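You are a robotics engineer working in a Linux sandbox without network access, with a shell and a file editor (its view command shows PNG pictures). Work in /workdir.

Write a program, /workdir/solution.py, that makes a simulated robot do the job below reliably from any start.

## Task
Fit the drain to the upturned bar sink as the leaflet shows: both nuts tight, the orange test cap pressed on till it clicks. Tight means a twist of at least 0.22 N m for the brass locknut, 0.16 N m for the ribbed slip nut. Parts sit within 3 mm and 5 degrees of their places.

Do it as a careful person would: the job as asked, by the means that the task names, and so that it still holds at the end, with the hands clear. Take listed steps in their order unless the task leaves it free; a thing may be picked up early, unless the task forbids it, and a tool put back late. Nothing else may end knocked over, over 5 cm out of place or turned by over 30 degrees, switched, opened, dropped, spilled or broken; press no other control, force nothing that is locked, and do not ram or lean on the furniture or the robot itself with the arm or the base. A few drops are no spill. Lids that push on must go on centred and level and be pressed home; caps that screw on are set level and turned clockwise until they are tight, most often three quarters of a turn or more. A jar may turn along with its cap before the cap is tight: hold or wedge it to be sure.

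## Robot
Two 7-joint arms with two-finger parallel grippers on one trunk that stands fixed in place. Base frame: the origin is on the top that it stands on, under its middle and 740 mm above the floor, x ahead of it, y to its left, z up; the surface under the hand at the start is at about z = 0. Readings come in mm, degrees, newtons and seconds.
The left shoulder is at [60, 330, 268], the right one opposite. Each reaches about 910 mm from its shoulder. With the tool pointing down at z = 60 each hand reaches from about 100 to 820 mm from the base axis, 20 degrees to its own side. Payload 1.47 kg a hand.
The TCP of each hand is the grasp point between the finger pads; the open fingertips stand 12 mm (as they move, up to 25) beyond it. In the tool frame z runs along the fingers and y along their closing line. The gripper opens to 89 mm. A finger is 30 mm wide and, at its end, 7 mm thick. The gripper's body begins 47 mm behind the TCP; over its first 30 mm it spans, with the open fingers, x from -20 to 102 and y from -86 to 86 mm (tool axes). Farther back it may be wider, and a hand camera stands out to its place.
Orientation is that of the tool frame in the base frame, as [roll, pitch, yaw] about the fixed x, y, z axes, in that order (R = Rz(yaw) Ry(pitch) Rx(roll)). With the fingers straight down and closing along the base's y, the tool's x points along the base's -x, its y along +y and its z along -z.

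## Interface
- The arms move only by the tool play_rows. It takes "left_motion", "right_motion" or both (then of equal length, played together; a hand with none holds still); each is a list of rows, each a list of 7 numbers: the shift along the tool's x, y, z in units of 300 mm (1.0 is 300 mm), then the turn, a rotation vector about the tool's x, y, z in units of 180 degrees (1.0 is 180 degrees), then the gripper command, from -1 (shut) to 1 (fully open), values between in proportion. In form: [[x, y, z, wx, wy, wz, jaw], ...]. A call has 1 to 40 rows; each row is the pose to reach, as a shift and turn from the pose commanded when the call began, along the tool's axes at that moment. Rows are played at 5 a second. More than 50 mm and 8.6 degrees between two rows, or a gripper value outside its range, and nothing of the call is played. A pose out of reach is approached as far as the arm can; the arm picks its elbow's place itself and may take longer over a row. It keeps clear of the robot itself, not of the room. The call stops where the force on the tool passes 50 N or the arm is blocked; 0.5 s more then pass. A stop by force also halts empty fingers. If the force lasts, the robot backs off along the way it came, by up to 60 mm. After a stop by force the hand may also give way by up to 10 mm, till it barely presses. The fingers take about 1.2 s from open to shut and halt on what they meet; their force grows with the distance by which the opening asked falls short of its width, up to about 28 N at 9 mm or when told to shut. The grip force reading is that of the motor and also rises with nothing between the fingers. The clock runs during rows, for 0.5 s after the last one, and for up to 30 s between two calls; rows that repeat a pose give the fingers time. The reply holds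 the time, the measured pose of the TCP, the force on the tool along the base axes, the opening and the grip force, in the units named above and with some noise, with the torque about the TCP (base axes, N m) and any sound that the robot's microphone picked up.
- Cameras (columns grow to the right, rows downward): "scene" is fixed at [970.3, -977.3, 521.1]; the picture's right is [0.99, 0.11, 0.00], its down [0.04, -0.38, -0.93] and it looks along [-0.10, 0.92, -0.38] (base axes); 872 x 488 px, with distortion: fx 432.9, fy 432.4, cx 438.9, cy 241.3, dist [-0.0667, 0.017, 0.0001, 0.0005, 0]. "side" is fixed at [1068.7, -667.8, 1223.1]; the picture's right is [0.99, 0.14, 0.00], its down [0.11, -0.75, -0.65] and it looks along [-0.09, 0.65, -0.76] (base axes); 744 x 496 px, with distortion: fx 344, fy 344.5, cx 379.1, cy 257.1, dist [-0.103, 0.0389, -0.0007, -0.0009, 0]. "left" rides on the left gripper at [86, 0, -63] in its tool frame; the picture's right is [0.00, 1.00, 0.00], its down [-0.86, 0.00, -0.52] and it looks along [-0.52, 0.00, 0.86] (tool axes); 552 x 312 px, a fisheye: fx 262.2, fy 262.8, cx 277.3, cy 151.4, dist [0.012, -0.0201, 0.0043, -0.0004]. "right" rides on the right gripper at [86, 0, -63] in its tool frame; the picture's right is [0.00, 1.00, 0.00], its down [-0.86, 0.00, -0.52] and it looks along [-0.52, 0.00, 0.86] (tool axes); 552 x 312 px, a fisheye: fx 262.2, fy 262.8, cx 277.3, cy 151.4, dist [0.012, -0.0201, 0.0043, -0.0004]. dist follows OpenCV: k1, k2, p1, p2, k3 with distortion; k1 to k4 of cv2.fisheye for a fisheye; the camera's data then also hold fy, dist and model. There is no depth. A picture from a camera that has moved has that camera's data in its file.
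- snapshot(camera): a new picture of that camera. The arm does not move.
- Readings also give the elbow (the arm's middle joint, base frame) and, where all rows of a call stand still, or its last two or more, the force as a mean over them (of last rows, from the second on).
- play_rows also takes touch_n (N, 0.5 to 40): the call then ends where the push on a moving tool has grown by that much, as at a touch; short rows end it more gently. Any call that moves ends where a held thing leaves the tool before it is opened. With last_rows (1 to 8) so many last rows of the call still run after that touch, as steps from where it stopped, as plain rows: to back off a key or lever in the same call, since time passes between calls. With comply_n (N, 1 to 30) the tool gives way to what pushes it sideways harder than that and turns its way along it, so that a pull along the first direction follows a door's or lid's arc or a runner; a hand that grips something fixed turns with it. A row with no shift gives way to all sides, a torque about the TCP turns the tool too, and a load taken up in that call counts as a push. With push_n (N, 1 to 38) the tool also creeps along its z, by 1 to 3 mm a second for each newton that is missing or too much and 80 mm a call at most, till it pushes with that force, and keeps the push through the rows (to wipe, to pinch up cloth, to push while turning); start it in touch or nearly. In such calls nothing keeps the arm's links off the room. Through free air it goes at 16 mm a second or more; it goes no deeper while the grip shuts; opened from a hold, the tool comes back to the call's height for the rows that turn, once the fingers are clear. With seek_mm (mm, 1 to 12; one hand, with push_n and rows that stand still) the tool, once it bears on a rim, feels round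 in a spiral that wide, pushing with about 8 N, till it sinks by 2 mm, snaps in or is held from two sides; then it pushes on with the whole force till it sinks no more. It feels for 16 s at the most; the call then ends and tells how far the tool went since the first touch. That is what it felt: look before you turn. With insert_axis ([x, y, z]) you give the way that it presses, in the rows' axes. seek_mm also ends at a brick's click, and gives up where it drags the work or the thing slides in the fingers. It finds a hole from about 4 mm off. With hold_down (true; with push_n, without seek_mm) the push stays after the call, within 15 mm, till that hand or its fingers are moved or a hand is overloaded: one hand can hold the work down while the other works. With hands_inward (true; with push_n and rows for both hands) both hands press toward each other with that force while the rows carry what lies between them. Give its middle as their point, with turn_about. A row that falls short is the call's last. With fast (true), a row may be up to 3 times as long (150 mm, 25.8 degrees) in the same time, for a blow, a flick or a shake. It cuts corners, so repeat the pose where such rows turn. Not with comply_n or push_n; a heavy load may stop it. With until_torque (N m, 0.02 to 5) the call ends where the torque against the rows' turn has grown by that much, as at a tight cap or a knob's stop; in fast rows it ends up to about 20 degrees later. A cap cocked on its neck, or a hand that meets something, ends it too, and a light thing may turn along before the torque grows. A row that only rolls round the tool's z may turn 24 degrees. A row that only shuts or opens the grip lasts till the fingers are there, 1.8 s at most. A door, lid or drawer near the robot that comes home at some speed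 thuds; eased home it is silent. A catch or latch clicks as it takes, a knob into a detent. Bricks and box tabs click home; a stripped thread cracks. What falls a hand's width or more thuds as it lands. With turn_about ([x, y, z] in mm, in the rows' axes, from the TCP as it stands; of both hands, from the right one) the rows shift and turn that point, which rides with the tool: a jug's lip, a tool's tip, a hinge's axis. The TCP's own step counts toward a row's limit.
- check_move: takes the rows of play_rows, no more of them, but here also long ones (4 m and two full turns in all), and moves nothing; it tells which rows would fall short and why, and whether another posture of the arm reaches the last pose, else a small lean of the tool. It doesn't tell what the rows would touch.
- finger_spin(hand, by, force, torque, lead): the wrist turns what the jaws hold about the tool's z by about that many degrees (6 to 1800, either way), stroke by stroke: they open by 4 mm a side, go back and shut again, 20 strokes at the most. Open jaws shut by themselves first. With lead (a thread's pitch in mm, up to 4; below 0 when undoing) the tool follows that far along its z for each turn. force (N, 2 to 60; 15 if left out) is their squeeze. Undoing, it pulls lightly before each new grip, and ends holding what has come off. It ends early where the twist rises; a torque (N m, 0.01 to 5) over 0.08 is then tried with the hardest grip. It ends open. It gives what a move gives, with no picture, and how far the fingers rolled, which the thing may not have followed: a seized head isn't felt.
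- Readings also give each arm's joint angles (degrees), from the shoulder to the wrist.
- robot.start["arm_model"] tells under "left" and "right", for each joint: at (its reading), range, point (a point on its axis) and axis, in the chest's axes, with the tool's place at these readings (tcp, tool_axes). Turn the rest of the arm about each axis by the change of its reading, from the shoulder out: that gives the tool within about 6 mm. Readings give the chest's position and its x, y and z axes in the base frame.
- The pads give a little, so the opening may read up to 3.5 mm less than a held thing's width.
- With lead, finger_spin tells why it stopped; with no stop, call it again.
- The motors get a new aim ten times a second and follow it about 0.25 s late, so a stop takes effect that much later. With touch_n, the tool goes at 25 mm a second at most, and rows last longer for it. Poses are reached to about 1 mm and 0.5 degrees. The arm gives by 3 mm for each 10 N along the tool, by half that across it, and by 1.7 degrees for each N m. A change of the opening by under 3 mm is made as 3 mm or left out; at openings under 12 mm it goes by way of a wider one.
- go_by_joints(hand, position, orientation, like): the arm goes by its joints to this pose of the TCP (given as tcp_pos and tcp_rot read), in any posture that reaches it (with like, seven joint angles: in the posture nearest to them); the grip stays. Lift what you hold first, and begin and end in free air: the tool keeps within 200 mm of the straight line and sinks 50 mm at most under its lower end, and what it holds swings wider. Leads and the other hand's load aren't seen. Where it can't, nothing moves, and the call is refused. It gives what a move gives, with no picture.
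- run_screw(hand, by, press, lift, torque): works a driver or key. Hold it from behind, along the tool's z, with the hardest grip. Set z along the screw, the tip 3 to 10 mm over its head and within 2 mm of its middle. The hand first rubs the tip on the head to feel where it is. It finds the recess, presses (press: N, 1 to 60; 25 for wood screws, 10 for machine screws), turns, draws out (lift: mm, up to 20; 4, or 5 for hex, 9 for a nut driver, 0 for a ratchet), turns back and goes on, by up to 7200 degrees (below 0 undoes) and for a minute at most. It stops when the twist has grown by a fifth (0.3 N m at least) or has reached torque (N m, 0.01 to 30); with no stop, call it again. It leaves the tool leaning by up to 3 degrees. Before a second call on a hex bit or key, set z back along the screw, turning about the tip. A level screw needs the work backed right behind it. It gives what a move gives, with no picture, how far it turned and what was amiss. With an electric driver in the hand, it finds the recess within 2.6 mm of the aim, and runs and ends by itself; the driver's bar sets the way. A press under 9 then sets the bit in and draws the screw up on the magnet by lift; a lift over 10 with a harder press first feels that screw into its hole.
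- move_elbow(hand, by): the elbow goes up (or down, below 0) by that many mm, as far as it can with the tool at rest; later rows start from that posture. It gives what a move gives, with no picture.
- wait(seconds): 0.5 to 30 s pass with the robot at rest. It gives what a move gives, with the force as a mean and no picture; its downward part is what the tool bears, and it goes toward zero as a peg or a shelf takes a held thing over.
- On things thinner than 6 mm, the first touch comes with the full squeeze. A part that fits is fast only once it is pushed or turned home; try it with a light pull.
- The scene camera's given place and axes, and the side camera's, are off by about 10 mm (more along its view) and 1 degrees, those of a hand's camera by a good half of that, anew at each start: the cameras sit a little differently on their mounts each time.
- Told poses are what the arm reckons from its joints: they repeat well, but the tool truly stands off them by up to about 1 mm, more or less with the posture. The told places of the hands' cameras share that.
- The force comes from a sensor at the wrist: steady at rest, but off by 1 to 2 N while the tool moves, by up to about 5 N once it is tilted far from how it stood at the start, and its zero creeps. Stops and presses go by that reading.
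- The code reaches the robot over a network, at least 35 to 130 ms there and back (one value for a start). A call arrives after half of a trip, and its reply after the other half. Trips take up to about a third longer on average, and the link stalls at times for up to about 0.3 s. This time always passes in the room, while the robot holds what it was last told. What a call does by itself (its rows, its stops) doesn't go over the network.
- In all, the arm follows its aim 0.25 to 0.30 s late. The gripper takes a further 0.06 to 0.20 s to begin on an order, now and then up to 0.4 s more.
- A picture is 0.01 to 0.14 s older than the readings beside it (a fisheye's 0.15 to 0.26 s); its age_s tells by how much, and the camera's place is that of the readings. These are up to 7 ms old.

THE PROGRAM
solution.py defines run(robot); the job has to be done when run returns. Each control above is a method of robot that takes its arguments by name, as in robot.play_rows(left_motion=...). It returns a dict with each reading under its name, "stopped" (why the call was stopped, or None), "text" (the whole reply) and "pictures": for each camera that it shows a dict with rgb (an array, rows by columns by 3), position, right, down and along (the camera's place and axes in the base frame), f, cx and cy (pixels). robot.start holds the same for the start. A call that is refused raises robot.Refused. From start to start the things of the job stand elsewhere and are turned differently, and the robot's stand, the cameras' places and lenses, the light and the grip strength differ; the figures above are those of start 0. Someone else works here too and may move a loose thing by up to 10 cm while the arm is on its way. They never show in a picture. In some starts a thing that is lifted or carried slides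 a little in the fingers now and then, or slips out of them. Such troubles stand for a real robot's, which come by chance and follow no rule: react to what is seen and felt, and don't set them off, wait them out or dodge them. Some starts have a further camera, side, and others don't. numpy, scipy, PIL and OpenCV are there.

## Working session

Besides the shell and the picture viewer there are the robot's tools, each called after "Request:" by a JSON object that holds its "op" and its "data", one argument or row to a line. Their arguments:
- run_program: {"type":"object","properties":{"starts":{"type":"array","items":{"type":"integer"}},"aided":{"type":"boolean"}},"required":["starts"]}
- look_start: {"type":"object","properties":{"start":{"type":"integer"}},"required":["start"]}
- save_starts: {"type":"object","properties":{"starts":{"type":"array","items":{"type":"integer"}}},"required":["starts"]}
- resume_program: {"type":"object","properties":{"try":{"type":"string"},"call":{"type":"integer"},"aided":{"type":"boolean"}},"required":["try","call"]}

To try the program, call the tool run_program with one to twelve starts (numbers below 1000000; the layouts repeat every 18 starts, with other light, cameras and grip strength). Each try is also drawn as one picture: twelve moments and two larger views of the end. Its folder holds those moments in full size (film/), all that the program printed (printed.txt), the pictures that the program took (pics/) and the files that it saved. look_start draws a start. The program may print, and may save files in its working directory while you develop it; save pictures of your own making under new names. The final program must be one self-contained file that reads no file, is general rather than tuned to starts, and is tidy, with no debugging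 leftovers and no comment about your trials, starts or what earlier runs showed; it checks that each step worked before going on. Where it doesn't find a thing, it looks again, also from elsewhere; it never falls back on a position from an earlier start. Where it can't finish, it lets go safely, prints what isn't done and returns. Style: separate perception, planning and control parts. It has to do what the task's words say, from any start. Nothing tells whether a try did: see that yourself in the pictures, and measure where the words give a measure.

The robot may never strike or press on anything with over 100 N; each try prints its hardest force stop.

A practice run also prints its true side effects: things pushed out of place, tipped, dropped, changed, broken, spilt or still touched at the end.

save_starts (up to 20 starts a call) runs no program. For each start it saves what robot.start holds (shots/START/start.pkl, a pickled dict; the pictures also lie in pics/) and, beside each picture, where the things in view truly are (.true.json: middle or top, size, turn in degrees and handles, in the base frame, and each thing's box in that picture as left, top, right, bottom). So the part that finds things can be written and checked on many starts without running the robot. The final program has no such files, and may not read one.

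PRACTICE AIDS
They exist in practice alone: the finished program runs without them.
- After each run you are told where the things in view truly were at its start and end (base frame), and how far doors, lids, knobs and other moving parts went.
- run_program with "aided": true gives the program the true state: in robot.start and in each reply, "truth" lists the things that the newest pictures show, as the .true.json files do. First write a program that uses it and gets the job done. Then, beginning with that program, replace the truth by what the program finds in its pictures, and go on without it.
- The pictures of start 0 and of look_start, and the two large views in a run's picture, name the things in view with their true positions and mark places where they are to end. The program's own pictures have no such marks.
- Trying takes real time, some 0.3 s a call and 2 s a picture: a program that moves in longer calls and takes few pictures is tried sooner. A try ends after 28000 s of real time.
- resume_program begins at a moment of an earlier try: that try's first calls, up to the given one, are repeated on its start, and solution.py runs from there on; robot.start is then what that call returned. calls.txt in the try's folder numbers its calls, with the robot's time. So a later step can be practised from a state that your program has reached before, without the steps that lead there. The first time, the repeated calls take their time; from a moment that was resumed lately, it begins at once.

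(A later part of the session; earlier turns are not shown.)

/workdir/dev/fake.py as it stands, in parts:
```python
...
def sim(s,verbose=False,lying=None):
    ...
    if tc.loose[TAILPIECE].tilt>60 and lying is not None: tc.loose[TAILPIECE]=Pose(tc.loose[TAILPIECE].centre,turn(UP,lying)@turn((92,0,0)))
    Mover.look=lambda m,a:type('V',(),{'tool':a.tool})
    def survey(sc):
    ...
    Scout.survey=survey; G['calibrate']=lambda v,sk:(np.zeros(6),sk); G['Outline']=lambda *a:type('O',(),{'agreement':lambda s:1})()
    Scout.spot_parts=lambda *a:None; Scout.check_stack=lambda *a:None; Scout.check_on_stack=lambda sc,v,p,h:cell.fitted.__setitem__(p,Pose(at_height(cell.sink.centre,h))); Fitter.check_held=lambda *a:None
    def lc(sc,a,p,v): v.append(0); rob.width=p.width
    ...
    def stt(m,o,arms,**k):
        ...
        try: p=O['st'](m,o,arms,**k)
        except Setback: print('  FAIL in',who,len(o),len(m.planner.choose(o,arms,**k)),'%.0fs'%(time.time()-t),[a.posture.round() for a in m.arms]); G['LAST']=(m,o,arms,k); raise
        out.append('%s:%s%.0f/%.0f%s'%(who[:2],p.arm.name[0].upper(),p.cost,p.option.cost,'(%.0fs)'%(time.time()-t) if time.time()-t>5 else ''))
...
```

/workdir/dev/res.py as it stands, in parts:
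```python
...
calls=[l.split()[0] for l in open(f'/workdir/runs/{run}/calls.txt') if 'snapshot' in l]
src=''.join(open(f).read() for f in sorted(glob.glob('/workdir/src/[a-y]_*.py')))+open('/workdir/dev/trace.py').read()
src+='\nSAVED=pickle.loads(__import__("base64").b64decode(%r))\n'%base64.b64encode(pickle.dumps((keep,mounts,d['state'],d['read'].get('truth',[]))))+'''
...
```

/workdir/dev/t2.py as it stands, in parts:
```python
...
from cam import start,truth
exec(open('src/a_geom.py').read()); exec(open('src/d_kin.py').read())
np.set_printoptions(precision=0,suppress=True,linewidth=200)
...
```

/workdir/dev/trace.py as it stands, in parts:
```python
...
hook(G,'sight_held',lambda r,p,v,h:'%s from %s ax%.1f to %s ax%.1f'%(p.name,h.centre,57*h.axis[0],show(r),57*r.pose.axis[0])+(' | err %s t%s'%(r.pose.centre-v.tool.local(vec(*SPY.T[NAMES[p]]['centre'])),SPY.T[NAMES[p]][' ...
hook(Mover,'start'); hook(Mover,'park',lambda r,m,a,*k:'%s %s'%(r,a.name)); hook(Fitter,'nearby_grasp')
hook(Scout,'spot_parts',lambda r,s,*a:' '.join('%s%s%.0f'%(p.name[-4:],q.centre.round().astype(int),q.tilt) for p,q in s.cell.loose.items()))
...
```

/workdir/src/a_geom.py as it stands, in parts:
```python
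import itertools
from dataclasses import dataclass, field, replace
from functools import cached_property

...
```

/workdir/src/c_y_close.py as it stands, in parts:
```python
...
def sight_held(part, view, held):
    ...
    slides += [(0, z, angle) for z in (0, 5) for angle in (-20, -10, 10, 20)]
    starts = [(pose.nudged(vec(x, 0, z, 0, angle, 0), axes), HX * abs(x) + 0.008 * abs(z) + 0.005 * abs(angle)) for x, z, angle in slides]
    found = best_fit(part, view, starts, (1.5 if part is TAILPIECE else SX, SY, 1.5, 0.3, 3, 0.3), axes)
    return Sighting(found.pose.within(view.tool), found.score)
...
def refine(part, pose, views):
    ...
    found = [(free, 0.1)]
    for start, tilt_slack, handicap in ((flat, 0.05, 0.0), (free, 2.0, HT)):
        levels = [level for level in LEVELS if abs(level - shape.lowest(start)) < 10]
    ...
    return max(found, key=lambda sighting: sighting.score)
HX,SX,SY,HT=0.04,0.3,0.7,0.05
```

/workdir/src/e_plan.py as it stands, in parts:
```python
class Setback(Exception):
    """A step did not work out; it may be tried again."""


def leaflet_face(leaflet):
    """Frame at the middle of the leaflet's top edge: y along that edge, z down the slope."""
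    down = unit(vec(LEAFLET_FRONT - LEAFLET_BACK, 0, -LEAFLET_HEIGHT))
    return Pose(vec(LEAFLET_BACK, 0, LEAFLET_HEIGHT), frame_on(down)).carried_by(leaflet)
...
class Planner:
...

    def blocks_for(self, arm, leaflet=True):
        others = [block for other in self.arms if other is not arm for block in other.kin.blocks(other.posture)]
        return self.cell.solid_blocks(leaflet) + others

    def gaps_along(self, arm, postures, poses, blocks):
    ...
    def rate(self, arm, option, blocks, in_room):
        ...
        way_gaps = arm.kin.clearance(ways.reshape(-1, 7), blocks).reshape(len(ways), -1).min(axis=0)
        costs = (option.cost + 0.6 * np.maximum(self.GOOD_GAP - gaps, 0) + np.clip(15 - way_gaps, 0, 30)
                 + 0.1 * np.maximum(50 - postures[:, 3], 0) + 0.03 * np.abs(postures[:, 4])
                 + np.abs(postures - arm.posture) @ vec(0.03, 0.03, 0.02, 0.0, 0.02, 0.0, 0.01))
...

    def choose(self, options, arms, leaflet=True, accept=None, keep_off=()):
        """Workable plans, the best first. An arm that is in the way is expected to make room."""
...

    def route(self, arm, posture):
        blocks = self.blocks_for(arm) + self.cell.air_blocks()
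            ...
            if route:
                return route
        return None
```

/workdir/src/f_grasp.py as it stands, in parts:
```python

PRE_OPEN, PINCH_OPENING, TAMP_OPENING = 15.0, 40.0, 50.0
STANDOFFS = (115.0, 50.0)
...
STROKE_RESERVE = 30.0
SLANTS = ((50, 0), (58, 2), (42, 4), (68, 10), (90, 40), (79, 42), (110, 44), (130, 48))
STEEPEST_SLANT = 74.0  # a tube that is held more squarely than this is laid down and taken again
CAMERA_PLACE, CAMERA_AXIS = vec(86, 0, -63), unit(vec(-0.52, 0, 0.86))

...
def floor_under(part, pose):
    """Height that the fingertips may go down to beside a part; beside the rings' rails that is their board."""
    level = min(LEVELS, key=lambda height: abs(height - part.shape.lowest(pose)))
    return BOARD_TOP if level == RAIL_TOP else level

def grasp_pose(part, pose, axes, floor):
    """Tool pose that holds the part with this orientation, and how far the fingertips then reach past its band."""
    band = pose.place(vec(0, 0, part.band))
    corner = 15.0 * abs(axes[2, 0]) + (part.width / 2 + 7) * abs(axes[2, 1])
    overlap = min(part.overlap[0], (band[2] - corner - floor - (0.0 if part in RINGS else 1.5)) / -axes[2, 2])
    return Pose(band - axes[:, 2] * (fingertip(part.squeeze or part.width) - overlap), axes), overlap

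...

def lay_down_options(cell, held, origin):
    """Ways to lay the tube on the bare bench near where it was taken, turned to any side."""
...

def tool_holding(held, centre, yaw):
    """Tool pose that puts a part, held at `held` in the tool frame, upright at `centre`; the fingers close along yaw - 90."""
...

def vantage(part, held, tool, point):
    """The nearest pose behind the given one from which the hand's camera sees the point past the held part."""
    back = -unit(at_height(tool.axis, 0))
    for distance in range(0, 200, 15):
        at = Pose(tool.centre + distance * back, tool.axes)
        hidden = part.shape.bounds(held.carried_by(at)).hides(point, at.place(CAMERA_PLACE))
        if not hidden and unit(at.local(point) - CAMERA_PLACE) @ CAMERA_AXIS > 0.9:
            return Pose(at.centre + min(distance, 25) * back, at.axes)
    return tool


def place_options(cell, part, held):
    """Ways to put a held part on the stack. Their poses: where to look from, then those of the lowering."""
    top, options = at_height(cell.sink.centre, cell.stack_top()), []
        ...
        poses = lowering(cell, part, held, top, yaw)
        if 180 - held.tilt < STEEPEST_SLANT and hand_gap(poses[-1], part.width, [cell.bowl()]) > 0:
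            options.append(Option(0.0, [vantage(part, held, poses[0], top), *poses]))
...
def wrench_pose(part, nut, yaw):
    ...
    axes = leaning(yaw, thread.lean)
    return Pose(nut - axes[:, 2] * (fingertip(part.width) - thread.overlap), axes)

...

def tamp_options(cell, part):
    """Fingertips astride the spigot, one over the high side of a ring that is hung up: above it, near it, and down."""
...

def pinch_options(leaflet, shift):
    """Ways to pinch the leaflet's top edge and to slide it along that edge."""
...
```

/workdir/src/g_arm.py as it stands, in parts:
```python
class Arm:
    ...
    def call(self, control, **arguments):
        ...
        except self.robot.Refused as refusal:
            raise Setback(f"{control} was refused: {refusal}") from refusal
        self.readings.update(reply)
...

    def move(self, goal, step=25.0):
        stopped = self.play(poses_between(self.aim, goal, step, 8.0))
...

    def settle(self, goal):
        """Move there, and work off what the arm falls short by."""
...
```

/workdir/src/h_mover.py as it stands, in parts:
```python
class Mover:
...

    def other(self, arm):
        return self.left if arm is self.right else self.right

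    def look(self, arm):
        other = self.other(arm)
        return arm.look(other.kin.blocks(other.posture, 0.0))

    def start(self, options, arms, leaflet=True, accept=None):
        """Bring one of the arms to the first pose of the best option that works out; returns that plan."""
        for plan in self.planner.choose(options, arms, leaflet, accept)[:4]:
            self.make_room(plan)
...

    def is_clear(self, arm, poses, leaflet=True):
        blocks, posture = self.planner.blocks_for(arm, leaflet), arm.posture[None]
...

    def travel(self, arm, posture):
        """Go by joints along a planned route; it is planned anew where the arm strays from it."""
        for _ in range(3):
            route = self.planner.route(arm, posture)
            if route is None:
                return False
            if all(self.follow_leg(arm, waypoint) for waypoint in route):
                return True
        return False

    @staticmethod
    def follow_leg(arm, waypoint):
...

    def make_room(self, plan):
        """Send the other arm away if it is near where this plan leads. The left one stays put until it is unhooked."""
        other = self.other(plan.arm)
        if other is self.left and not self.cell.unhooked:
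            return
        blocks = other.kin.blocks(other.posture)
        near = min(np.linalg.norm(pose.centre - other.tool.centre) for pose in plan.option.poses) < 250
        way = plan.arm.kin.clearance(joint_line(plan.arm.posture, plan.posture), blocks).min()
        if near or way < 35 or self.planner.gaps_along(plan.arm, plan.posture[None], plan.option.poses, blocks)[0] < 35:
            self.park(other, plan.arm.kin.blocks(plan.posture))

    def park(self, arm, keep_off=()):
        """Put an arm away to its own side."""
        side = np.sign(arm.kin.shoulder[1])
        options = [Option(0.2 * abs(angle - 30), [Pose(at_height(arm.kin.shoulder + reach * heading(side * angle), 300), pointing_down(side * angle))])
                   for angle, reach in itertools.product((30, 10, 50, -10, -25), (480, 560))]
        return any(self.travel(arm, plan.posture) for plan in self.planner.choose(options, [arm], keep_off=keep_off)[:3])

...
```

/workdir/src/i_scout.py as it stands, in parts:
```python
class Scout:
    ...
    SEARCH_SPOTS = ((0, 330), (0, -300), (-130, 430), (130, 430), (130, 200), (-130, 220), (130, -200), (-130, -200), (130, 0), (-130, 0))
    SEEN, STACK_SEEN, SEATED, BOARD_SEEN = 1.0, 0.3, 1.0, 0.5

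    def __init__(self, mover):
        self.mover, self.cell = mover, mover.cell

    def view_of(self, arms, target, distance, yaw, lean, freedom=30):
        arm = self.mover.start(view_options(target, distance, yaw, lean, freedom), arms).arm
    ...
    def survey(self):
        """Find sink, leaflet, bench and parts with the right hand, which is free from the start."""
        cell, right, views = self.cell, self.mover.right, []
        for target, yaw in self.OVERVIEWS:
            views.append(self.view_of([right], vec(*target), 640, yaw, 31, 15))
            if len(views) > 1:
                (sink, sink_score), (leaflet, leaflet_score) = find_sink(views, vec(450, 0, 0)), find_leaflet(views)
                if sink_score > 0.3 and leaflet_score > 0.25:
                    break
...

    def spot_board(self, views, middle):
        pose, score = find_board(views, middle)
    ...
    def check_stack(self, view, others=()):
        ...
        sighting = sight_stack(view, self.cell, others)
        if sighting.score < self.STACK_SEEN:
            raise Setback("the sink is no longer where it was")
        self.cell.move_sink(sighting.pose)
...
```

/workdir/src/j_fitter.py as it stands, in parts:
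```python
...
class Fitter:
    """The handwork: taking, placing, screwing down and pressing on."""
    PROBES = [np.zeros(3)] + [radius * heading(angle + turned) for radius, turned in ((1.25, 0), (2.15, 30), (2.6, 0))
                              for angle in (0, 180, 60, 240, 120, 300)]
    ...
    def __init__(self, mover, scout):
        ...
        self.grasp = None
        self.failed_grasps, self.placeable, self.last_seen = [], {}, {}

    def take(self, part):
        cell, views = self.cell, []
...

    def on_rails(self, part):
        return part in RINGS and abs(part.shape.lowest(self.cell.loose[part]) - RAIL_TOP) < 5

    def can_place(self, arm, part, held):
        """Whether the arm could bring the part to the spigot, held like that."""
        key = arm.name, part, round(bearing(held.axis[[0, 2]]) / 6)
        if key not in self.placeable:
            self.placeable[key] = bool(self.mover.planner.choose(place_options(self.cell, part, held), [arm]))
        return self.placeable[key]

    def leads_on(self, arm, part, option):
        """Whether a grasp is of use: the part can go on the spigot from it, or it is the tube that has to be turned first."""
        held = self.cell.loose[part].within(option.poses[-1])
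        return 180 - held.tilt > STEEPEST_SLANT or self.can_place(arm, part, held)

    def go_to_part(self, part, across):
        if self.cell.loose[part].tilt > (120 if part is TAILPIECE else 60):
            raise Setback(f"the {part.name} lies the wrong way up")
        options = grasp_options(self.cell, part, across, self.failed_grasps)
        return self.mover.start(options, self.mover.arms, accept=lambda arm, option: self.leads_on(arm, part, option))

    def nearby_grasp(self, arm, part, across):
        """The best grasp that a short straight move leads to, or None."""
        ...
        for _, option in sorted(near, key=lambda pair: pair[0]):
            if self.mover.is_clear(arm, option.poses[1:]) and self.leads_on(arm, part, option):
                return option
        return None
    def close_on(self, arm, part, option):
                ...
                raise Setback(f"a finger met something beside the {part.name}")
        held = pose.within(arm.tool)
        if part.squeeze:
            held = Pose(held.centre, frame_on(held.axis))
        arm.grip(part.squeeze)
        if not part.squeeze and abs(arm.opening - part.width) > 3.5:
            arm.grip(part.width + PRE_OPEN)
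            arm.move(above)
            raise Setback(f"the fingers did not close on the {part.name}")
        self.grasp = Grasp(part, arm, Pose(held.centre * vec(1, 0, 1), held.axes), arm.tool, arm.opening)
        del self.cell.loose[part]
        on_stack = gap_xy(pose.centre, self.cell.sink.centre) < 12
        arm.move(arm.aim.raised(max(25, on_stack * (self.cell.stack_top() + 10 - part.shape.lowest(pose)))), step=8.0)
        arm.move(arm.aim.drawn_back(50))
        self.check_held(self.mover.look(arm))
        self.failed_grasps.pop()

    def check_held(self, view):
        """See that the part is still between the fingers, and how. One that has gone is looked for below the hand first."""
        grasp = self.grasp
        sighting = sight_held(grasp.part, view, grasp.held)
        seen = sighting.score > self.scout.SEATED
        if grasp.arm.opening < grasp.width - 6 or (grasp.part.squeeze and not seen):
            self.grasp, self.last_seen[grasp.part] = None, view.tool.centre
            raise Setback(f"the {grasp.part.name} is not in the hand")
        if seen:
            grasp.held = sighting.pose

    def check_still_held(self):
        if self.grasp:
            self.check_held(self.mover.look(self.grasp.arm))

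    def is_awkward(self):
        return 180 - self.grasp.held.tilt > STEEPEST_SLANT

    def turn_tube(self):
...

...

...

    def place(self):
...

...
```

```bash
cd /workdir && cp -r src dev/bak/src_ctx7 && cat > /tmp/e1.py <<'EOF'
exec(open('/workdir/dev/ed.py').read())
sub('src/c_y_close.py','HX * abs(x)','0.04 * abs(x)','else SX, SY,','else 0.3, 0.7,','2.0, HT)','2.0, 0.05)','HX,SX,SY,HT=0.04,0.3,0.7,0.05\n','')
# planner
sub('src/e_plan.py','''    """A step did not work out; it may be tried again."""
''','''    """A step did not work out; it may be tried again."""


class NoWay(Setback):
    """No safe way was found to make a move, and it was not made."""
''',
'''        costs = (option.cost + 0.6 * np.maximum(self.GOOD_GAP - gaps, 0) + np.clip(15 - way_gaps, 0, 30)
''','''        other = self.other(arm)
        elbow_gaps = self.gaps_along(arm, postures, option.poses, other.kin.blocks(other.posture)[:10])
        costs = (option.cost + 0.6 * np.maximum(self.GOOD_GAP - gaps, 0) + np.clip(15 - way_gaps, 0, 30)
                 + np.clip(30 - elbow_gaps, 0, 60)
''',
'''    def blocks_for(self, arm, leaflet=True):
        others = [block for other in self.arms if other is not arm for block in other.kin.blocks(other.posture)]
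        return self.cell.solid_blocks(leaflet) + others
''','''    def other(self, arm):
        return next(other for other in self.arms if other is not arm)

    def blocks_for(self, arm, leaflet=True):
        other = self.other(arm)
        return self.cell.solid_blocks(leaflet) + other.kin.blocks(other.posture)
''')
cut('src/e_plan.py','    def choose(','    def route(','''    def plans(self, options, arms, leaflet=True, keep_off=()):
        """Yields workable plans, the best first. An arm that is in the way is expected to make room."""
        blocks, found = self.cell.solid_blocks(leaflet) + list(keep_off), []
        fixed = self.cell.room_blocks() + self.cell.leaflet_blocks()
        rooms = [arm.kin.shoulder_room(arm.posture, fixed) for arm in arms]
        for option in sorted(options, key=lambda option: option.cost):
            while found and found[-1].cost < option.cost + 3.0:
                yield found.pop()
            rated = [self.rate(arm, option, blocks + [self.other(arm).kin.column], room) for arm, room in zip(arms, rooms)]
            found = sorted(found + [plan for plan in rated if plan], key=lambda plan: -plan.cost)
        yield from reversed(found)

    def least_cost(self, options, arms):
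        return next((plan.cost for plan in self.plans(options, arms)), np.inf)

''')
# grasps
sub('src/f_grasp.py','PRE_OPEN, PINCH_OPENING, TAMP_OPENING = 15.0, 40.0, 50.0','PRE_OPEN, PINCH_OPENING = 15.0, 40.0\nTAMPS = ((44.0, 117.0), (50.0, 0.0))  # openings, and how low the spigot lets the fingertips go with each',
'''SLANTS = ((50, 0), (58, 2), (42, 4), (68, 10), (90, 40), (79, 42), (110, 44), (130, 48))
STEEPEST_SLANT = 74.0  # a tube that is held more squarely than this is laid down and taken again
''','''SLANTS = ((50, 0), (58, 2), (42, 4), (68, 6), (80, 12), (90, 16), (100, 22), (115, 44), (130, 48))
''',
'''    """Height that the fingertips may go down to beside a part; beside the rings' rails that is their board."""''',
'''    """Height that the fingertips may go down to beside a part; astride the rings' rails that is their board."""''',
'if level == RAIL_TOP else level','if level == RAIL_TOP and not part.offset else level',
'band = pose.place(vec(0, 0, part.band))','band = pose.place(vec(0, 0, part.band)) + part.offset * axes[:, 1]',
'fingertip(part.squeeze or part.width)','fingertip(part.width)',
'if 180 - held.tilt < STEEPEST_SLANT and hand_gap(','if hand_gap(')
cut('src/f_grasp.py','def lay_down_options(','def tool_holding(','''def lay_down_options(cell, part, held, origin):
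    """Ways to lay a part on the bare bench near where it was taken, turned to any side."""
    lying, options = held.carried_by(origin), []
    rest = lying.centre[2] - part.shape.lowest(lying)
    for offset, angle in itertools.product(disc(190, 37), range(0, 360, 30)):
        pose = Pose(at_height(lying.centre + offset, rest), turn(UP, angle) @ lying.axes)
        if cell.is_free(pose.place(np.outer((-25, 0, 25), UP)), 42):
            tool = Pose(np.zeros(3)).within(held).carried_by(pose)
            options.append(Option(np.linalg.norm(offset) / 4, [tool.raised(110), tool.raised(15), tool]))
    return options


''')
cut('src/f_grasp.py','def vantage(','def place_options(','''def vantage(part, held, tool, point):
    """The nearest pose behind the given one from which the hand's camera sees the point past the held part."""
    back = -unit(at_height(tool.axis, 0))
    axes = turn(np.cross(back, UP), max(130 - tool.tilt, 0)) @ tool.axes
    for distance in range(0, 240, 15):
        at = Pose(tool.centre + distance * back, axes)
        hidden = part.shape.bounds(held.carried_by(at)).hides(point, at.place(CAMERA_PLACE))
        if not hidden and unit(at.local(point) - CAMERA_PLACE) @ CAMERA_AXIS > 0.9:
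            return Pose(at.centre + min(distance, 25) * back, axes)
    return tool


''')
cut('src/f_grasp.py','def tamp_options(','def pinch_options(','''def tamp_options(cell, part, askew):
    """Fingertips astride the spigot, over a ring that is hung up: above it, near it, and down in two stages.

    One finger is best over the ring's high side, or `askew` degrees round from there.
    """
    tips = [(TAMPS[0][0], SPIGOT_TOP + 45), (TAMPS[0][0], SPIGOT_TOP + 5)]
    tips += [(opening, max(lowest, part.rest + part.shape.high - 1)) for opening, lowest in TAMPS]
    options = []
    for angle in range(0, 360, 30):
        axes = pointing_down(bearing(cell.fitted[part].axis) + 90 + askew + angle)
        poses = [Pose(at_height(cell.sink.centre, z + fingertip(opening)), axes) for opening, z in tips]
        options.append(Option(0.4 * abs(wrap(angle, 180)), poses))
    return options


''')
# arm
sub('src/g_arm.py','raise Setback(f"{control} was refused','raise NoWay(f"{control} was refused')
cut('src/g_arm.py','    def move(','    def settle(','''    def head_for(self, goal, step, **options):
        """Go straight towards the goal; open fingers go on when something that they brushed comes free of them."""
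        for _ in range(3):
            stopped = self.play(poses_between(self.aim, goal, step, 8.0), **options)
            if not (stopped and "left the tool" in stopped and self.asked_opening):
                break
        return stopped

    def move(self, goal, step=25.0):
        stopped = self.head_for(goal, step)
        if stopped:
            raise Setback(f"the {self.name} arm was stopped: {stopped}")

    def feel(self, goal, step=1.5, force=3.5):
        """Move slowly towards the goal until something is touched; whether that happened."""
        return self.head_for(goal, step, touch_n=force) is not None

''')
# mover
sub('src/h_mover.py','''    def other(self, arm):
        return self.left if arm is self.right else self.right

''','','''        other = self.other(arm)
        return arm.look''','''        other = self.planner.other(arm)
        return arm.look''')
cut('src/h_mover.py','        for plan in self.planner.choose(options, arms, leaflet, accept)','    def is_clear(','''        plans = (plan for plan in self.planner.plans(options, arms, leaflet) if accept is None or accept(plan.arm, plan.option))
        for plan in itertools.islice(plans, 8):
            if self.make_room(plan) and self.travel(plan.arm, plan.posture) and self.is_clear(plan.arm, plan.option.poses, leaflet):
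                return plan
        raise NoWay("no safe way there was found")

''')
cut('src/h_mover.py','    def travel(','    @staticmethod','''    def travel(self, arm, posture):
        """Go by joints along a planned route; it is planned anew where the arm strays from it."""
        with suppress(NoWay):
            for _ in range(3):
                if all(self.follow_leg(arm, waypoint) for waypoint in self.planner.route(arm, posture)):
                    return True
        return False

''')
cut('src/h_mover.py','    def make_room(','    def park(','''    def make_room(self, plan):
        """Send the other arm away if it is near where this plan leads; whether it is then out of the way."""
        arm, other = plan.arm, self.planner.other(plan.arm)

        def gap():
            return self.planner.gaps_along(arm, plan.posture[None], plan.option.poses, other.kin.blocks(other.posture))[0]

        near = min(np.linalg.norm(pose.centre - other.tool.centre) for pose in plan.option.poses) < 250
        way = arm.kin.clearance(joint_line(arm.posture, plan.posture), other.kin.blocks(other.posture)).min()
        if (near or way < 35 or gap() < 35) and (other is self.right or self.cell.unhooked):
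            self.park(other, arm.kin.blocks(plan.posture))
        return gap() > self.planner.SAFE_GAP

''')
sub('src/h_mover.py','for plan in self.planner.choose(options, [arm], keep_off=keep_off)[:3])','for plan in itertools.islice(self.planner.plans(options, [arm], keep_off=keep_off), 3))')
sub('src/e_plan.py','''                return route
        return None
''','''                return route
        raise NoWay("no route was found")
''')
sub('src/a_geom.py','import itertools\n','import itertools\nfrom contextlib import suppress\n')
# fitter
cut('src/j_fitter.py','    def take(','    def on_rails(','''    def take(self, part, for_spigot=True):
        """Pick a part up, as a rule in such a way that it can go on the spigot."""
        cell, views = self.cell, []

        def suits(arm, option):
            return not for_spigot or self.can_place(arm, part, cell.loose[part].within(option.poses[-1]))

        self.last_seen[part] = cell.loose[part].centre
        across = bearing(cell.bench.axes[:, 0]) if self.on_rails(part) else None
        arm = self.go_to_part(part, across, suits)
        for _ in range(6):
            self.scout.look_closer(arm, part, views)
            across = rail_bearing(views[0], cell.loose[part]) - 90 if self.on_rails(part) else None
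            option = self.nearby_grasp(arm, part, across, suits)
            if option is None:
                arm, views = self.go_to_part(part, across, suits), []
                continue
            was_near = np.linalg.norm(option.poses[1].centre - arm.tool.centre) < 8
            arm.settle(option.poses[1])
            if was_near:
                return self.close_on(arm, part, option)
        raise Setback(f"the {part.name} is not seen in the same place twice")

''')
cut('src/j_fitter.py','    def on_rails(','    def nearby_grasp(','''    def on_rails(self, part):
        """Whether the part lies on the rails and the fingers have to go down beside them."""
        return part in RINGS and not part.offset and abs(part.shape.lowest(self.cell.loose[part]) - RAIL_TOP) < 5

    def can_place(self, arm, part, held):
        """Whether the arm could bring the part to the spigot, held like that."""
        key = arm.name, part, round(bearing(held.axis[[0, 2]]) / 6)
        if key not in self.placeable:
            self.placeable[key] = self.mover.planner.least_cost(place_options(self.cell, part, held), [arm]) < np.inf
        return self.placeable[key]

    def go_to_part(self, part, across, suits):
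        if self.cell.loose[part].tilt > (120 if part is TAILPIECE else 60):
            raise Setback(f"the {part.name} lies the wrong way up")
        arm = self.mover.start(grasp_options(self.cell, part, across, self.failed_grasps), self.mover.arms, accept=suits).arm
        arm.grip(part.width + PRE_OPEN)
        return arm

''')
sub('src/j_fitter.py','def nearby_grasp(self, arm, part, across):','def nearby_grasp(self, arm, part, across, suits):','self.leads_on(arm, part, option):\n                return option','suits(arm, option):\n                return option')
cut('src/j_fitter.py','        held = pose.within(arm.tool)\n','    def put_back(','''        held = pose.within(arm.tool)
        arm.grip(0.0)
        if abs(arm.opening - part.width) > 3.5:
            arm.grip(part.width + PRE_OPEN)
            arm.move(above)
            raise Setback(f"the fingers did not close on the {part.name}")
        self.failed_grasps.pop()
        self.grasp = Grasp(part, arm, Pose(vec(held.centre[0], -part.offset, held.centre[2]), held.axes), arm.tool, arm.opening)
        del self.cell.loose[part]
        on_stack = gap_xy(pose.centre, self.cell.sink.centre) < 12
        arm.move(arm.aim.raised(max(25, on_stack * (self.cell.stack_top() + 10 - part.shape.lowest(pose)))), step=8.0)
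        arm.move(arm.aim.drawn_back(50))
        self.check_held(self.mover.look(arm))

    def check_grip(self):
        """Feel that the part is still between the fingers. One that has gone is looked for below the hand first."""
        grasp = self.grasp
        if grasp and grasp.arm.opening < grasp.width - 6:
            self.grasp, self.last_seen[grasp.part] = None, grasp.arm.tool.centre
            raise Setback(f"the {grasp.part.name} is not in the hand")

    def check_held(self, view):
        """See how the part now sits between the fingers."""
        self.check_grip()
        sighting = sight_held(self.grasp.part, view, self.grasp.held)
        if sighting.score > self.scout.SEATED:
            self.grasp.held = sighting.pose

    def lay_ready(self):
        """Lay the held part down again, so placed and turned that it can be taken for the spigot."""
        grasp = self.grasp

        def is_handy(arm, option):
            cell = replace(self.cell, loose={**self.cell.loose, grasp.part: grasp.held.carried_by(option.poses[-1])})
            options = [option for option in grasp_options(cell, grasp.part) if option.cost < 8]
            return self.mover.planner.least_cost(options, self.mover.arms) < 30

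        self.set_down(lay_down_options(self.cell, grasp.part, grasp.held, grasp.origin), is_handy)

''')
cut('src/j_fitter.py','    def place(self):','    def screw_down(','''    def place(self):
        """Lower the held part onto the stack, let it go there and see how it rests."""
        cell, grasp = self.cell, self.grasp
        part, arm = grasp.part, grasp.arm
        self.mover.start(place_options(cell, part, grasp.held), [arm])
        target, yaw = self.find_target(self.mover.look(arm)), bearing(arm.tool.axes[:, 1]) + 90
        for probes in self.PROBES:
            over, near, down = lowering(cell, part, grasp.held, target, yaw)
            if not self.mover.is_clear(arm, [over, near, down]):
                raise NoWay(f"the {part.name} cannot be lowered as it is held")
            arm.move(over)
            arm.settle(near)
            if self.lower(arm, down.within(near).carried_by(arm.aim), probes):
                break
            arm.move(over)
            self.check_held(self.mover.look(arm))
        else:
            raise Setback(f"the {part.name} did not go on")
        cell.fitted[part] = grasp.held.carried_by(arm.tool)
        self.last_seen[part] = cell.sink.centre
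        self.release(arm)
        back = max(cell.stack_top() + 75 - arm.aim.centre[2], 40)
        self.mover.move_clear(arm, [arm.aim.drawn_back(back), arm.aim.raised(back)])
        self.scout.check_on_stack(self.mover.look(arm), part, part.rest)

    def find_target(self, view):
        """The middle of the stack's top, from a view past the held part."""
        cell, grasp = self.cell, self.grasp
        self.check_held(view)
        hiding = [(grasp.part.shape, grasp.held.carried_by(view.tool))]
        self.scout.check_stack(view, hiding)
        if TAILPIECE not in cell.fitted:
            return cell.sink.centre
        hiding += [(shape, pose) for shape, pose in cell.stack() if shape is not TAILPIECE.shape]
        tube = fit(TAILPIECE.shape, cell.fitted[TAILPIECE], [view], (1.5, 1.5, 0.1, 1, 1, 0.1), hiding)
        return tube.place(vec(0, 0, TAILPIECE.shape.high))

    def lower(self, arm, goal, probes):
        """Feel the part down; where it bears on a rim, try again a little to the side."""
        part, held = self.grasp.part, self.grasp.held
        for offset in probes:
            aside = Pose(goal.centre + turn(UP, bearing(goal.axes[:, 1]) + 90) @ offset, goal.axes)
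            arm.move(Pose(at_height(aside.centre, arm.aim.centre[2]), goal.axes))
            arm.feel(aside)
            if held.carried_by(arm.tool).centre[2] < part.release[1]:
                return True
            arm.move(arm.aim.raised(3.0))
        return False

    def tamp(self, part):
        """Push a ring that is hung up on the spigot down with the fingertips."""
        plan = self.mover.start(tamp_options(self.cell, part, next(self.tamp_angles)), self.mover.arms)
        arm, (above, near, *stages) = plan.arm, plan.option.poses
        arm.grip(TAMPS[0][0])
        arm.settle(near)
        aim = arm.aim
        for (opening, _), down in zip(TAMPS, stages):
            arm.grip(opening)
            arm.feel(down.within(near).carried_by(aim), step=2.5, force=8.0)
            arm.move(arm.aim.raised(2.0))
        arm.move(above)
        arm.grip(75.0)
        self.scout.check_on_stack(self.mover.look(arm), part, part.rest)

''')
cut('src/j_fitter.py','    PROBES = ','    SNUG,','''    CIRCLES = [[radius * heading(angle + turned) for angle in (0, 180, 60, 240, 120, 300)]
               for radius, turned in ((1.25, 0), (2.15, 30), (2.6, 0))]
    PROBES = [[np.zeros(3)], [np.zeros(3), *CIRCLES[0]], *CIRCLES[1:]]  # the held part is looked at again after each group
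''')
sub('src/j_fitter.py','= [], {}, {}\n','= [], {}, {}\n        self.tamp_angles = itertools.cycle((0, 0, 90, 45))\n')
cut('src/k_job.py','    def fetch(','    def fit(','''    def fetch(self, part):
        cell, fitter = self.cell, self.fitter
        fitter.check_grip()
        if fitter.grasp is None:
            if part not in cell.loose:
                self.scout.search(part, fitter.last_seen.get(part))
            try:
                fitter.take(part)
            except NoWay:
                fitter.take(part, for_spigot=False)
        if not fitter.can_place(fitter.grasp.arm, part, fitter.grasp.held):
            fitter.lay_ready()
            fitter.take(part)

''')
sub('dev/fake.py','len(m.planner.choose(o,arms,**k))',"len(list(m.planner.plans(o,arms,k.get('leaflet',True))))","Fitter.check_held=lambda *a:None","Fitter.check_held=Fitter.check_grip=lambda *a:None")
sub('dev/fake.py',"'tool':a.tool}","'tool':a.tool,'wood':0}")
EOF
python /tmp/e1.py && grep -n "squeeze\|held_shape\|choose(\|STEEPEST\|TAMP_OPENING\|check_still" src/*.py; timeout 500 python dev/fake.py 0 1:180 4 2>&1 | tail -20
```

```text
0 7 calls 246 36s pi:R5/0 vi:L23/6 vi:L10/0 vi:L6/0 vi:L11/0 go:R7/0 pl:R3/0 go:R2/0 pl:R7/0 go:R10/7 pl:R3/0 sc:R3/0 go:L10/0 pl:L9/0 go:L22/11 pl:L2/0 go:L3/0 pl:L12/0 sc:L4/0 go:L29/22 pl:L3/0 pr:R2/0
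1 7 calls 258 37s pi:R5/0 vi:L22/6 vi:L12/0 vi:L7/0 vi:L11/0 go:R7/0 pl:R3/0 go:R3/0 pl:R3/0 go:R15/12 pl:R5/0 sc:R3/0 go:L4/1 pl:L25/0 go:L20/0 pl:L8/0 go:L3/0 pl:L14/0 sc:R9/0 go:L8/0 pl:L12/0 pr:L10/0
  FAIL in go_to_part 18 6 2s [array([ 42.,  -2.,   5., 124.,  -5.,  46.,  20.]), array([  90.,   -0., -120.,  105.,   -0.,   75.,    0.])]
4 7 calls 242 41s vi:L4/0 vi:L2/0 vi:L1/0 vi:L2/0 go:L3/0 pl:L2/0 go:L23/11 pl:L2/0 go:L16/14 pl:L2/0 sc:L2/0 go:R14/11 pl:R3/0 go:L24/22 se:L10/0 go:L18/12 pl:L5/0 go:L37/11 pl:L3/0 sc:R5/0 go:L6/0 pl:L2/0 pr:L0/0
```

```bash
cd /workdir && cat > /tmp/e2.py <<'EOF'
exec(open('/workdir/dev/ed.py').read())
cut('src/k_job.py','    def run(self):','    def fetch(','''    def run(self):
        try:
            self.persist(self.scout.survey)
            self.persist(self.mover.unhook)
            self.persist(self.scout.calibrate_left)
            for part in PARTS:
                self.persist(lambda: self.fit(part), lambda: self.start_afresh(part))
                self.done.append(part)
                print(f"Fitted: {part.name}.")
        except Setback as setback:
            print(f"Stopped: {setback}. Not done: {', '.join(part.name for part in PARTS if part not in self.done)}.")
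        self.clear_hands()

    def persist(self, step, start_afresh=None):
        """Try a step until it works out, afresh after every third setback."""
        for setbacks in itertools.count():
            try:
                for arm in self.mover.arms if setbacks else ():
                    self.mover.withdraw(arm)
                if start_afresh and setbacks and setbacks % 3 == 0:
                    start_afresh()
                return step()
            except Setback as setback:
                if setbacks == self.MOST_SETBACKS:
                    raise
                print(f"Setback: {setback}.")

    def start_afresh(self, part):
        """Empty the hands, put the arms away and forget where the part and the sink were seen."""
        self.clear_hands()
        self.cell.loose.pop(part, None)
        self.scout.sink_lost = True

''')
sub('src/k_job.py','MOST_SETBACKS = 8','MOST_SETBACKS = 11','''        if part not in cell.fitted:
            self.fetch(part)''','''        fitter.check_grip()
        if self.scout.sink_lost:
            self.scout.find_sink_again(fitter.free_arms())
        if part not in cell.fitted:
            self.fetch(part)''','''        fitter.check_grip()
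        if fitter.grasp is None:''','''        if fitter.grasp is None:''','''            raise Setback("the cap did not snap on")
        self.done.append(part)
''','''            raise Setback("the cap did not snap on")
''')
sub('src/j_fitter.py','''    def snaps(self):''','''    def free_arms(self):
        return [arm for arm in self.mover.arms if not self.grasp or arm is not self.grasp.arm]

    def snaps(self):''')
sub('src/i_scout.py','''        self.mover, self.cell = mover, mover.cell
''','''        self.mover, self.cell = mover, mover.cell
        self.sink_lost = False
''','''    def spot_board(''','''    def calibrate_left(self):
        self.spot_parts(self.calibrate(self.mover.left)[0])

    def find_sink_again(self, arms):
        cell = self.cell
        views = [self.view_of(arms, at_height(cell.sink.centre, 0), 560, yaw, 24, 180) for yaw in (0, 90)]
        sink, score = find_sink(views, cell.sink.centre)
        if score < self.SINK_SEEN:
            raise Setback("the sink was not found")
        turned = wrap(bearing(sink.axes[:, 0]) - bearing(cell.sink.axes[:, 0]), 90)
        cell.move_sink(Pose(sink.centre, turn(UP, turned) @ cell.sink.axes))
        self.check_stack(self.view_of(arms, cell.sink.centre, 230, 0, 0, 180))

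    def spot_board(''','''    SEEN, STACK_SEEN, SEATED, BOARD_SEEN = 1.0, 0.3, 1.0, 0.5''','''    SEEN, STACK_SEEN, SEATED, BOARD_SEEN, SINK_SEEN, LEAFLET_SEEN = 1.0, 0.3, 1.0, 0.5, 0.3, 0.25''',
'sink_score > 0.3 and leaflet_score > 0.25','sink_score > self.SINK_SEEN and leaflet_score > self.LEAFLET_SEEN',
'''        if sighting.score < self.STACK_SEEN:
            raise Setback("the sink is no longer''','''        self.sink_lost = sighting.score < self.STACK_SEEN
        if self.sink_lost:
            raise Setback("the sink is no longer''',
'''        cell, right, views = self.cell, self.mover.right, []
''','''        cell, right, views = self.cell, self.mover.right, []
        cell.sink = cell.leaflet = cell.bench = None
''')
sub('dev/trace.py',"hook(Mover,'start');","hook(Mover,'pinch_leaflet',lambda r,m,s:st(m.right)); hook(Mover,'slide_leaflet',lambda r,m,s:st(m.right)); hook(Mover,'start');")
EOF
python /tmp/e2.py && timeout 570 python dev/fake.py 3 5 7 8 9 10 2 6 11 12 2>&1 | cut -c1-260
```

```text
3 7 calls 248 40s pi:R5/0 vi:L20/6 vi:L8/0 vi:L4/0 vi:L8/0 go:R7/0 pl:R2/0 go:R3/0 pl:R6/0 go:R8/3 pl:R3/0 sc:R3/0 go:R22/11 pl:R3/0 go:L4/0 pl:L5/0 go:L25/22 pl:L3/0 sc:R25/12 go:L3/0 pl:L10/0 pr:R2/0
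  FAIL in go_to_part 6 7 2s [array([ 43.,   0., -73., 105.,   0.,  75.,  -0.]), array([-133.,  -15.,  165.,  100.,    4.,   66., -149.])]
5 7 calls 263 39s pi:R5/0 vi:L17/6 vi:L4/0 vi:L1/0 vi:L6/0 go:R7/0 pl:R7/0 go:R3/0 pl:R3/0 go:R12/9 pl:R2/0 sc:R2/0 go:L5/2 pl:L4/0 go:L33/22 se:L13/9 go:L7/2 pl:L5/0 go:L3/0 pl:L6/0 sc:R20/12 go:R9/5 pl:R2/0 pr:R0/0
7 7 calls 221 31s vi:L17/6 vi:L1/0 vi:L1/0 vi:L2/0 go:R2/0 pl:R2/0 go:R3/0 pl:R3/0 go:R11/7 pl:R3/0 sc:R1/0 go:R4/0 pl:R3/0 go:L9/6 pl:L7/0 go:L3/1 pl:L4/0 sc:R30/24 go:L3/0 pl:L4/0 pr:L3/0
8 7 calls 237 33s pi:R5/0 vi:L34/18 vi:L14/0 vi:L8/6 vi:L14/10 go:R7/0 pl:R8/0 go:R3/0 pl:R3/0 go:R15/12 pl:R3/0 sc:R1/0 go:L12/11 pl:L12/0 go:L4/0 pl:L4/0 go:R6/0 pl:R2/0 sc:L3/0 go:L2/0 pl:L16/0 pr:R6/0
9 7 calls 248 34s pi:R5/0 vi:L21/6 vi:L8/0 vi:L4/0 vi:L9/0 go:R7/0 pl:R3/0 go:R3/0 pl:R7/0 go:R6/3 pl:R3/0 sc:R2/0 go:L1/0 pl:L10/0 go:L7/0 pl:L5/0 go:L3/0 pl:L9/0 sc:L4/0 go:L13/11 pl:L8/0 pr:R2/0
10 7 calls 245 36s pi:R5/0 vi:L31/18 vi:L14/0 vi:L8/6 vi:L16/0 go:R7/0 pl:R3/0 go:R3/0 pl:R7/0 go:R9/6 pl:R3/0 sc:R5/0 go:R25/11 pl:R3/0 go:L19/4 pl:L5/0 go:L2/0 pl:L16/0 sc:L4/0 go:L3/0 pl:L16/0 pr:R2/0
2 7 calls 250 40s pi:R5/0 vi:L45/24 vi:L23/20 vi:L7/6 vi:L18/15 go:R8/0 pl:R8/0 go:R3/0 pl:R3/0 go:R13/10 pl:R3/0 sc:R2/0 go:R19/11 pl:R9/0 go:L26/22 pl:L3/0 go:L14/11 pl:L9/0 sc:L8/0 go:L13/11 pl:L8/0 pr:R3/0
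6 7 calls 239 38s pi:R5/0 vi:L33/18 vi:L13/0 vi:L8/6 vi:L16/0 go:R7/0 pl:R3/0 go:R3/0 pl:R7/0 go:R12/9 pl:R2/0 sc:R3/0 go:L18/11 pl:L12/0 go:L2/0 pl:L17/0 go:L24/22 pl:L3/0 sc:L3/0 go:L6/0 pl:L16/0 pr:R2/0
11 7 calls 243 38s pi:R5/0 vi:L22/6 vi:L10/0 vi:L6/0 vi:L10/0 go:R7/0 pl:R3/0 go:R3/0 pl:R7/0 go:R16/14 pl:R3/0 sc:R2/0 go:L9/0 pl:L10/0 go:L24/22 pl:L5/0 go:L5/0 pl:L11/0 sc:L20/0 go:L16/11 pl:L2/0 pr:R2/0
12 7 calls 258 41s pi:R5/0 vi:L23/6 vi:L9/0 vi:L5/0 vi:L10/0 go:R4/0 pl:R2/0 go:R3/0 pl:R3/0 go:R14/12 pl:R2/0 sc:R2/0 go:L25/11 pl:L24/0 go:L3/0 pl:L11/0 go:L5/1 pl:L12/0 sc:R29/24 go:R9/0 pl:R3/0 pr:R1/0
```

```bash
cd /workdir && dev/mk.sh dev/trace.py && python -c "import ast;ast.parse(open('solution.py').read())" && du -sh runs && df -h . | tail -1
```

```text
1.1G	runs
/dev/vda        252G  2.6G   79G   4% /
```

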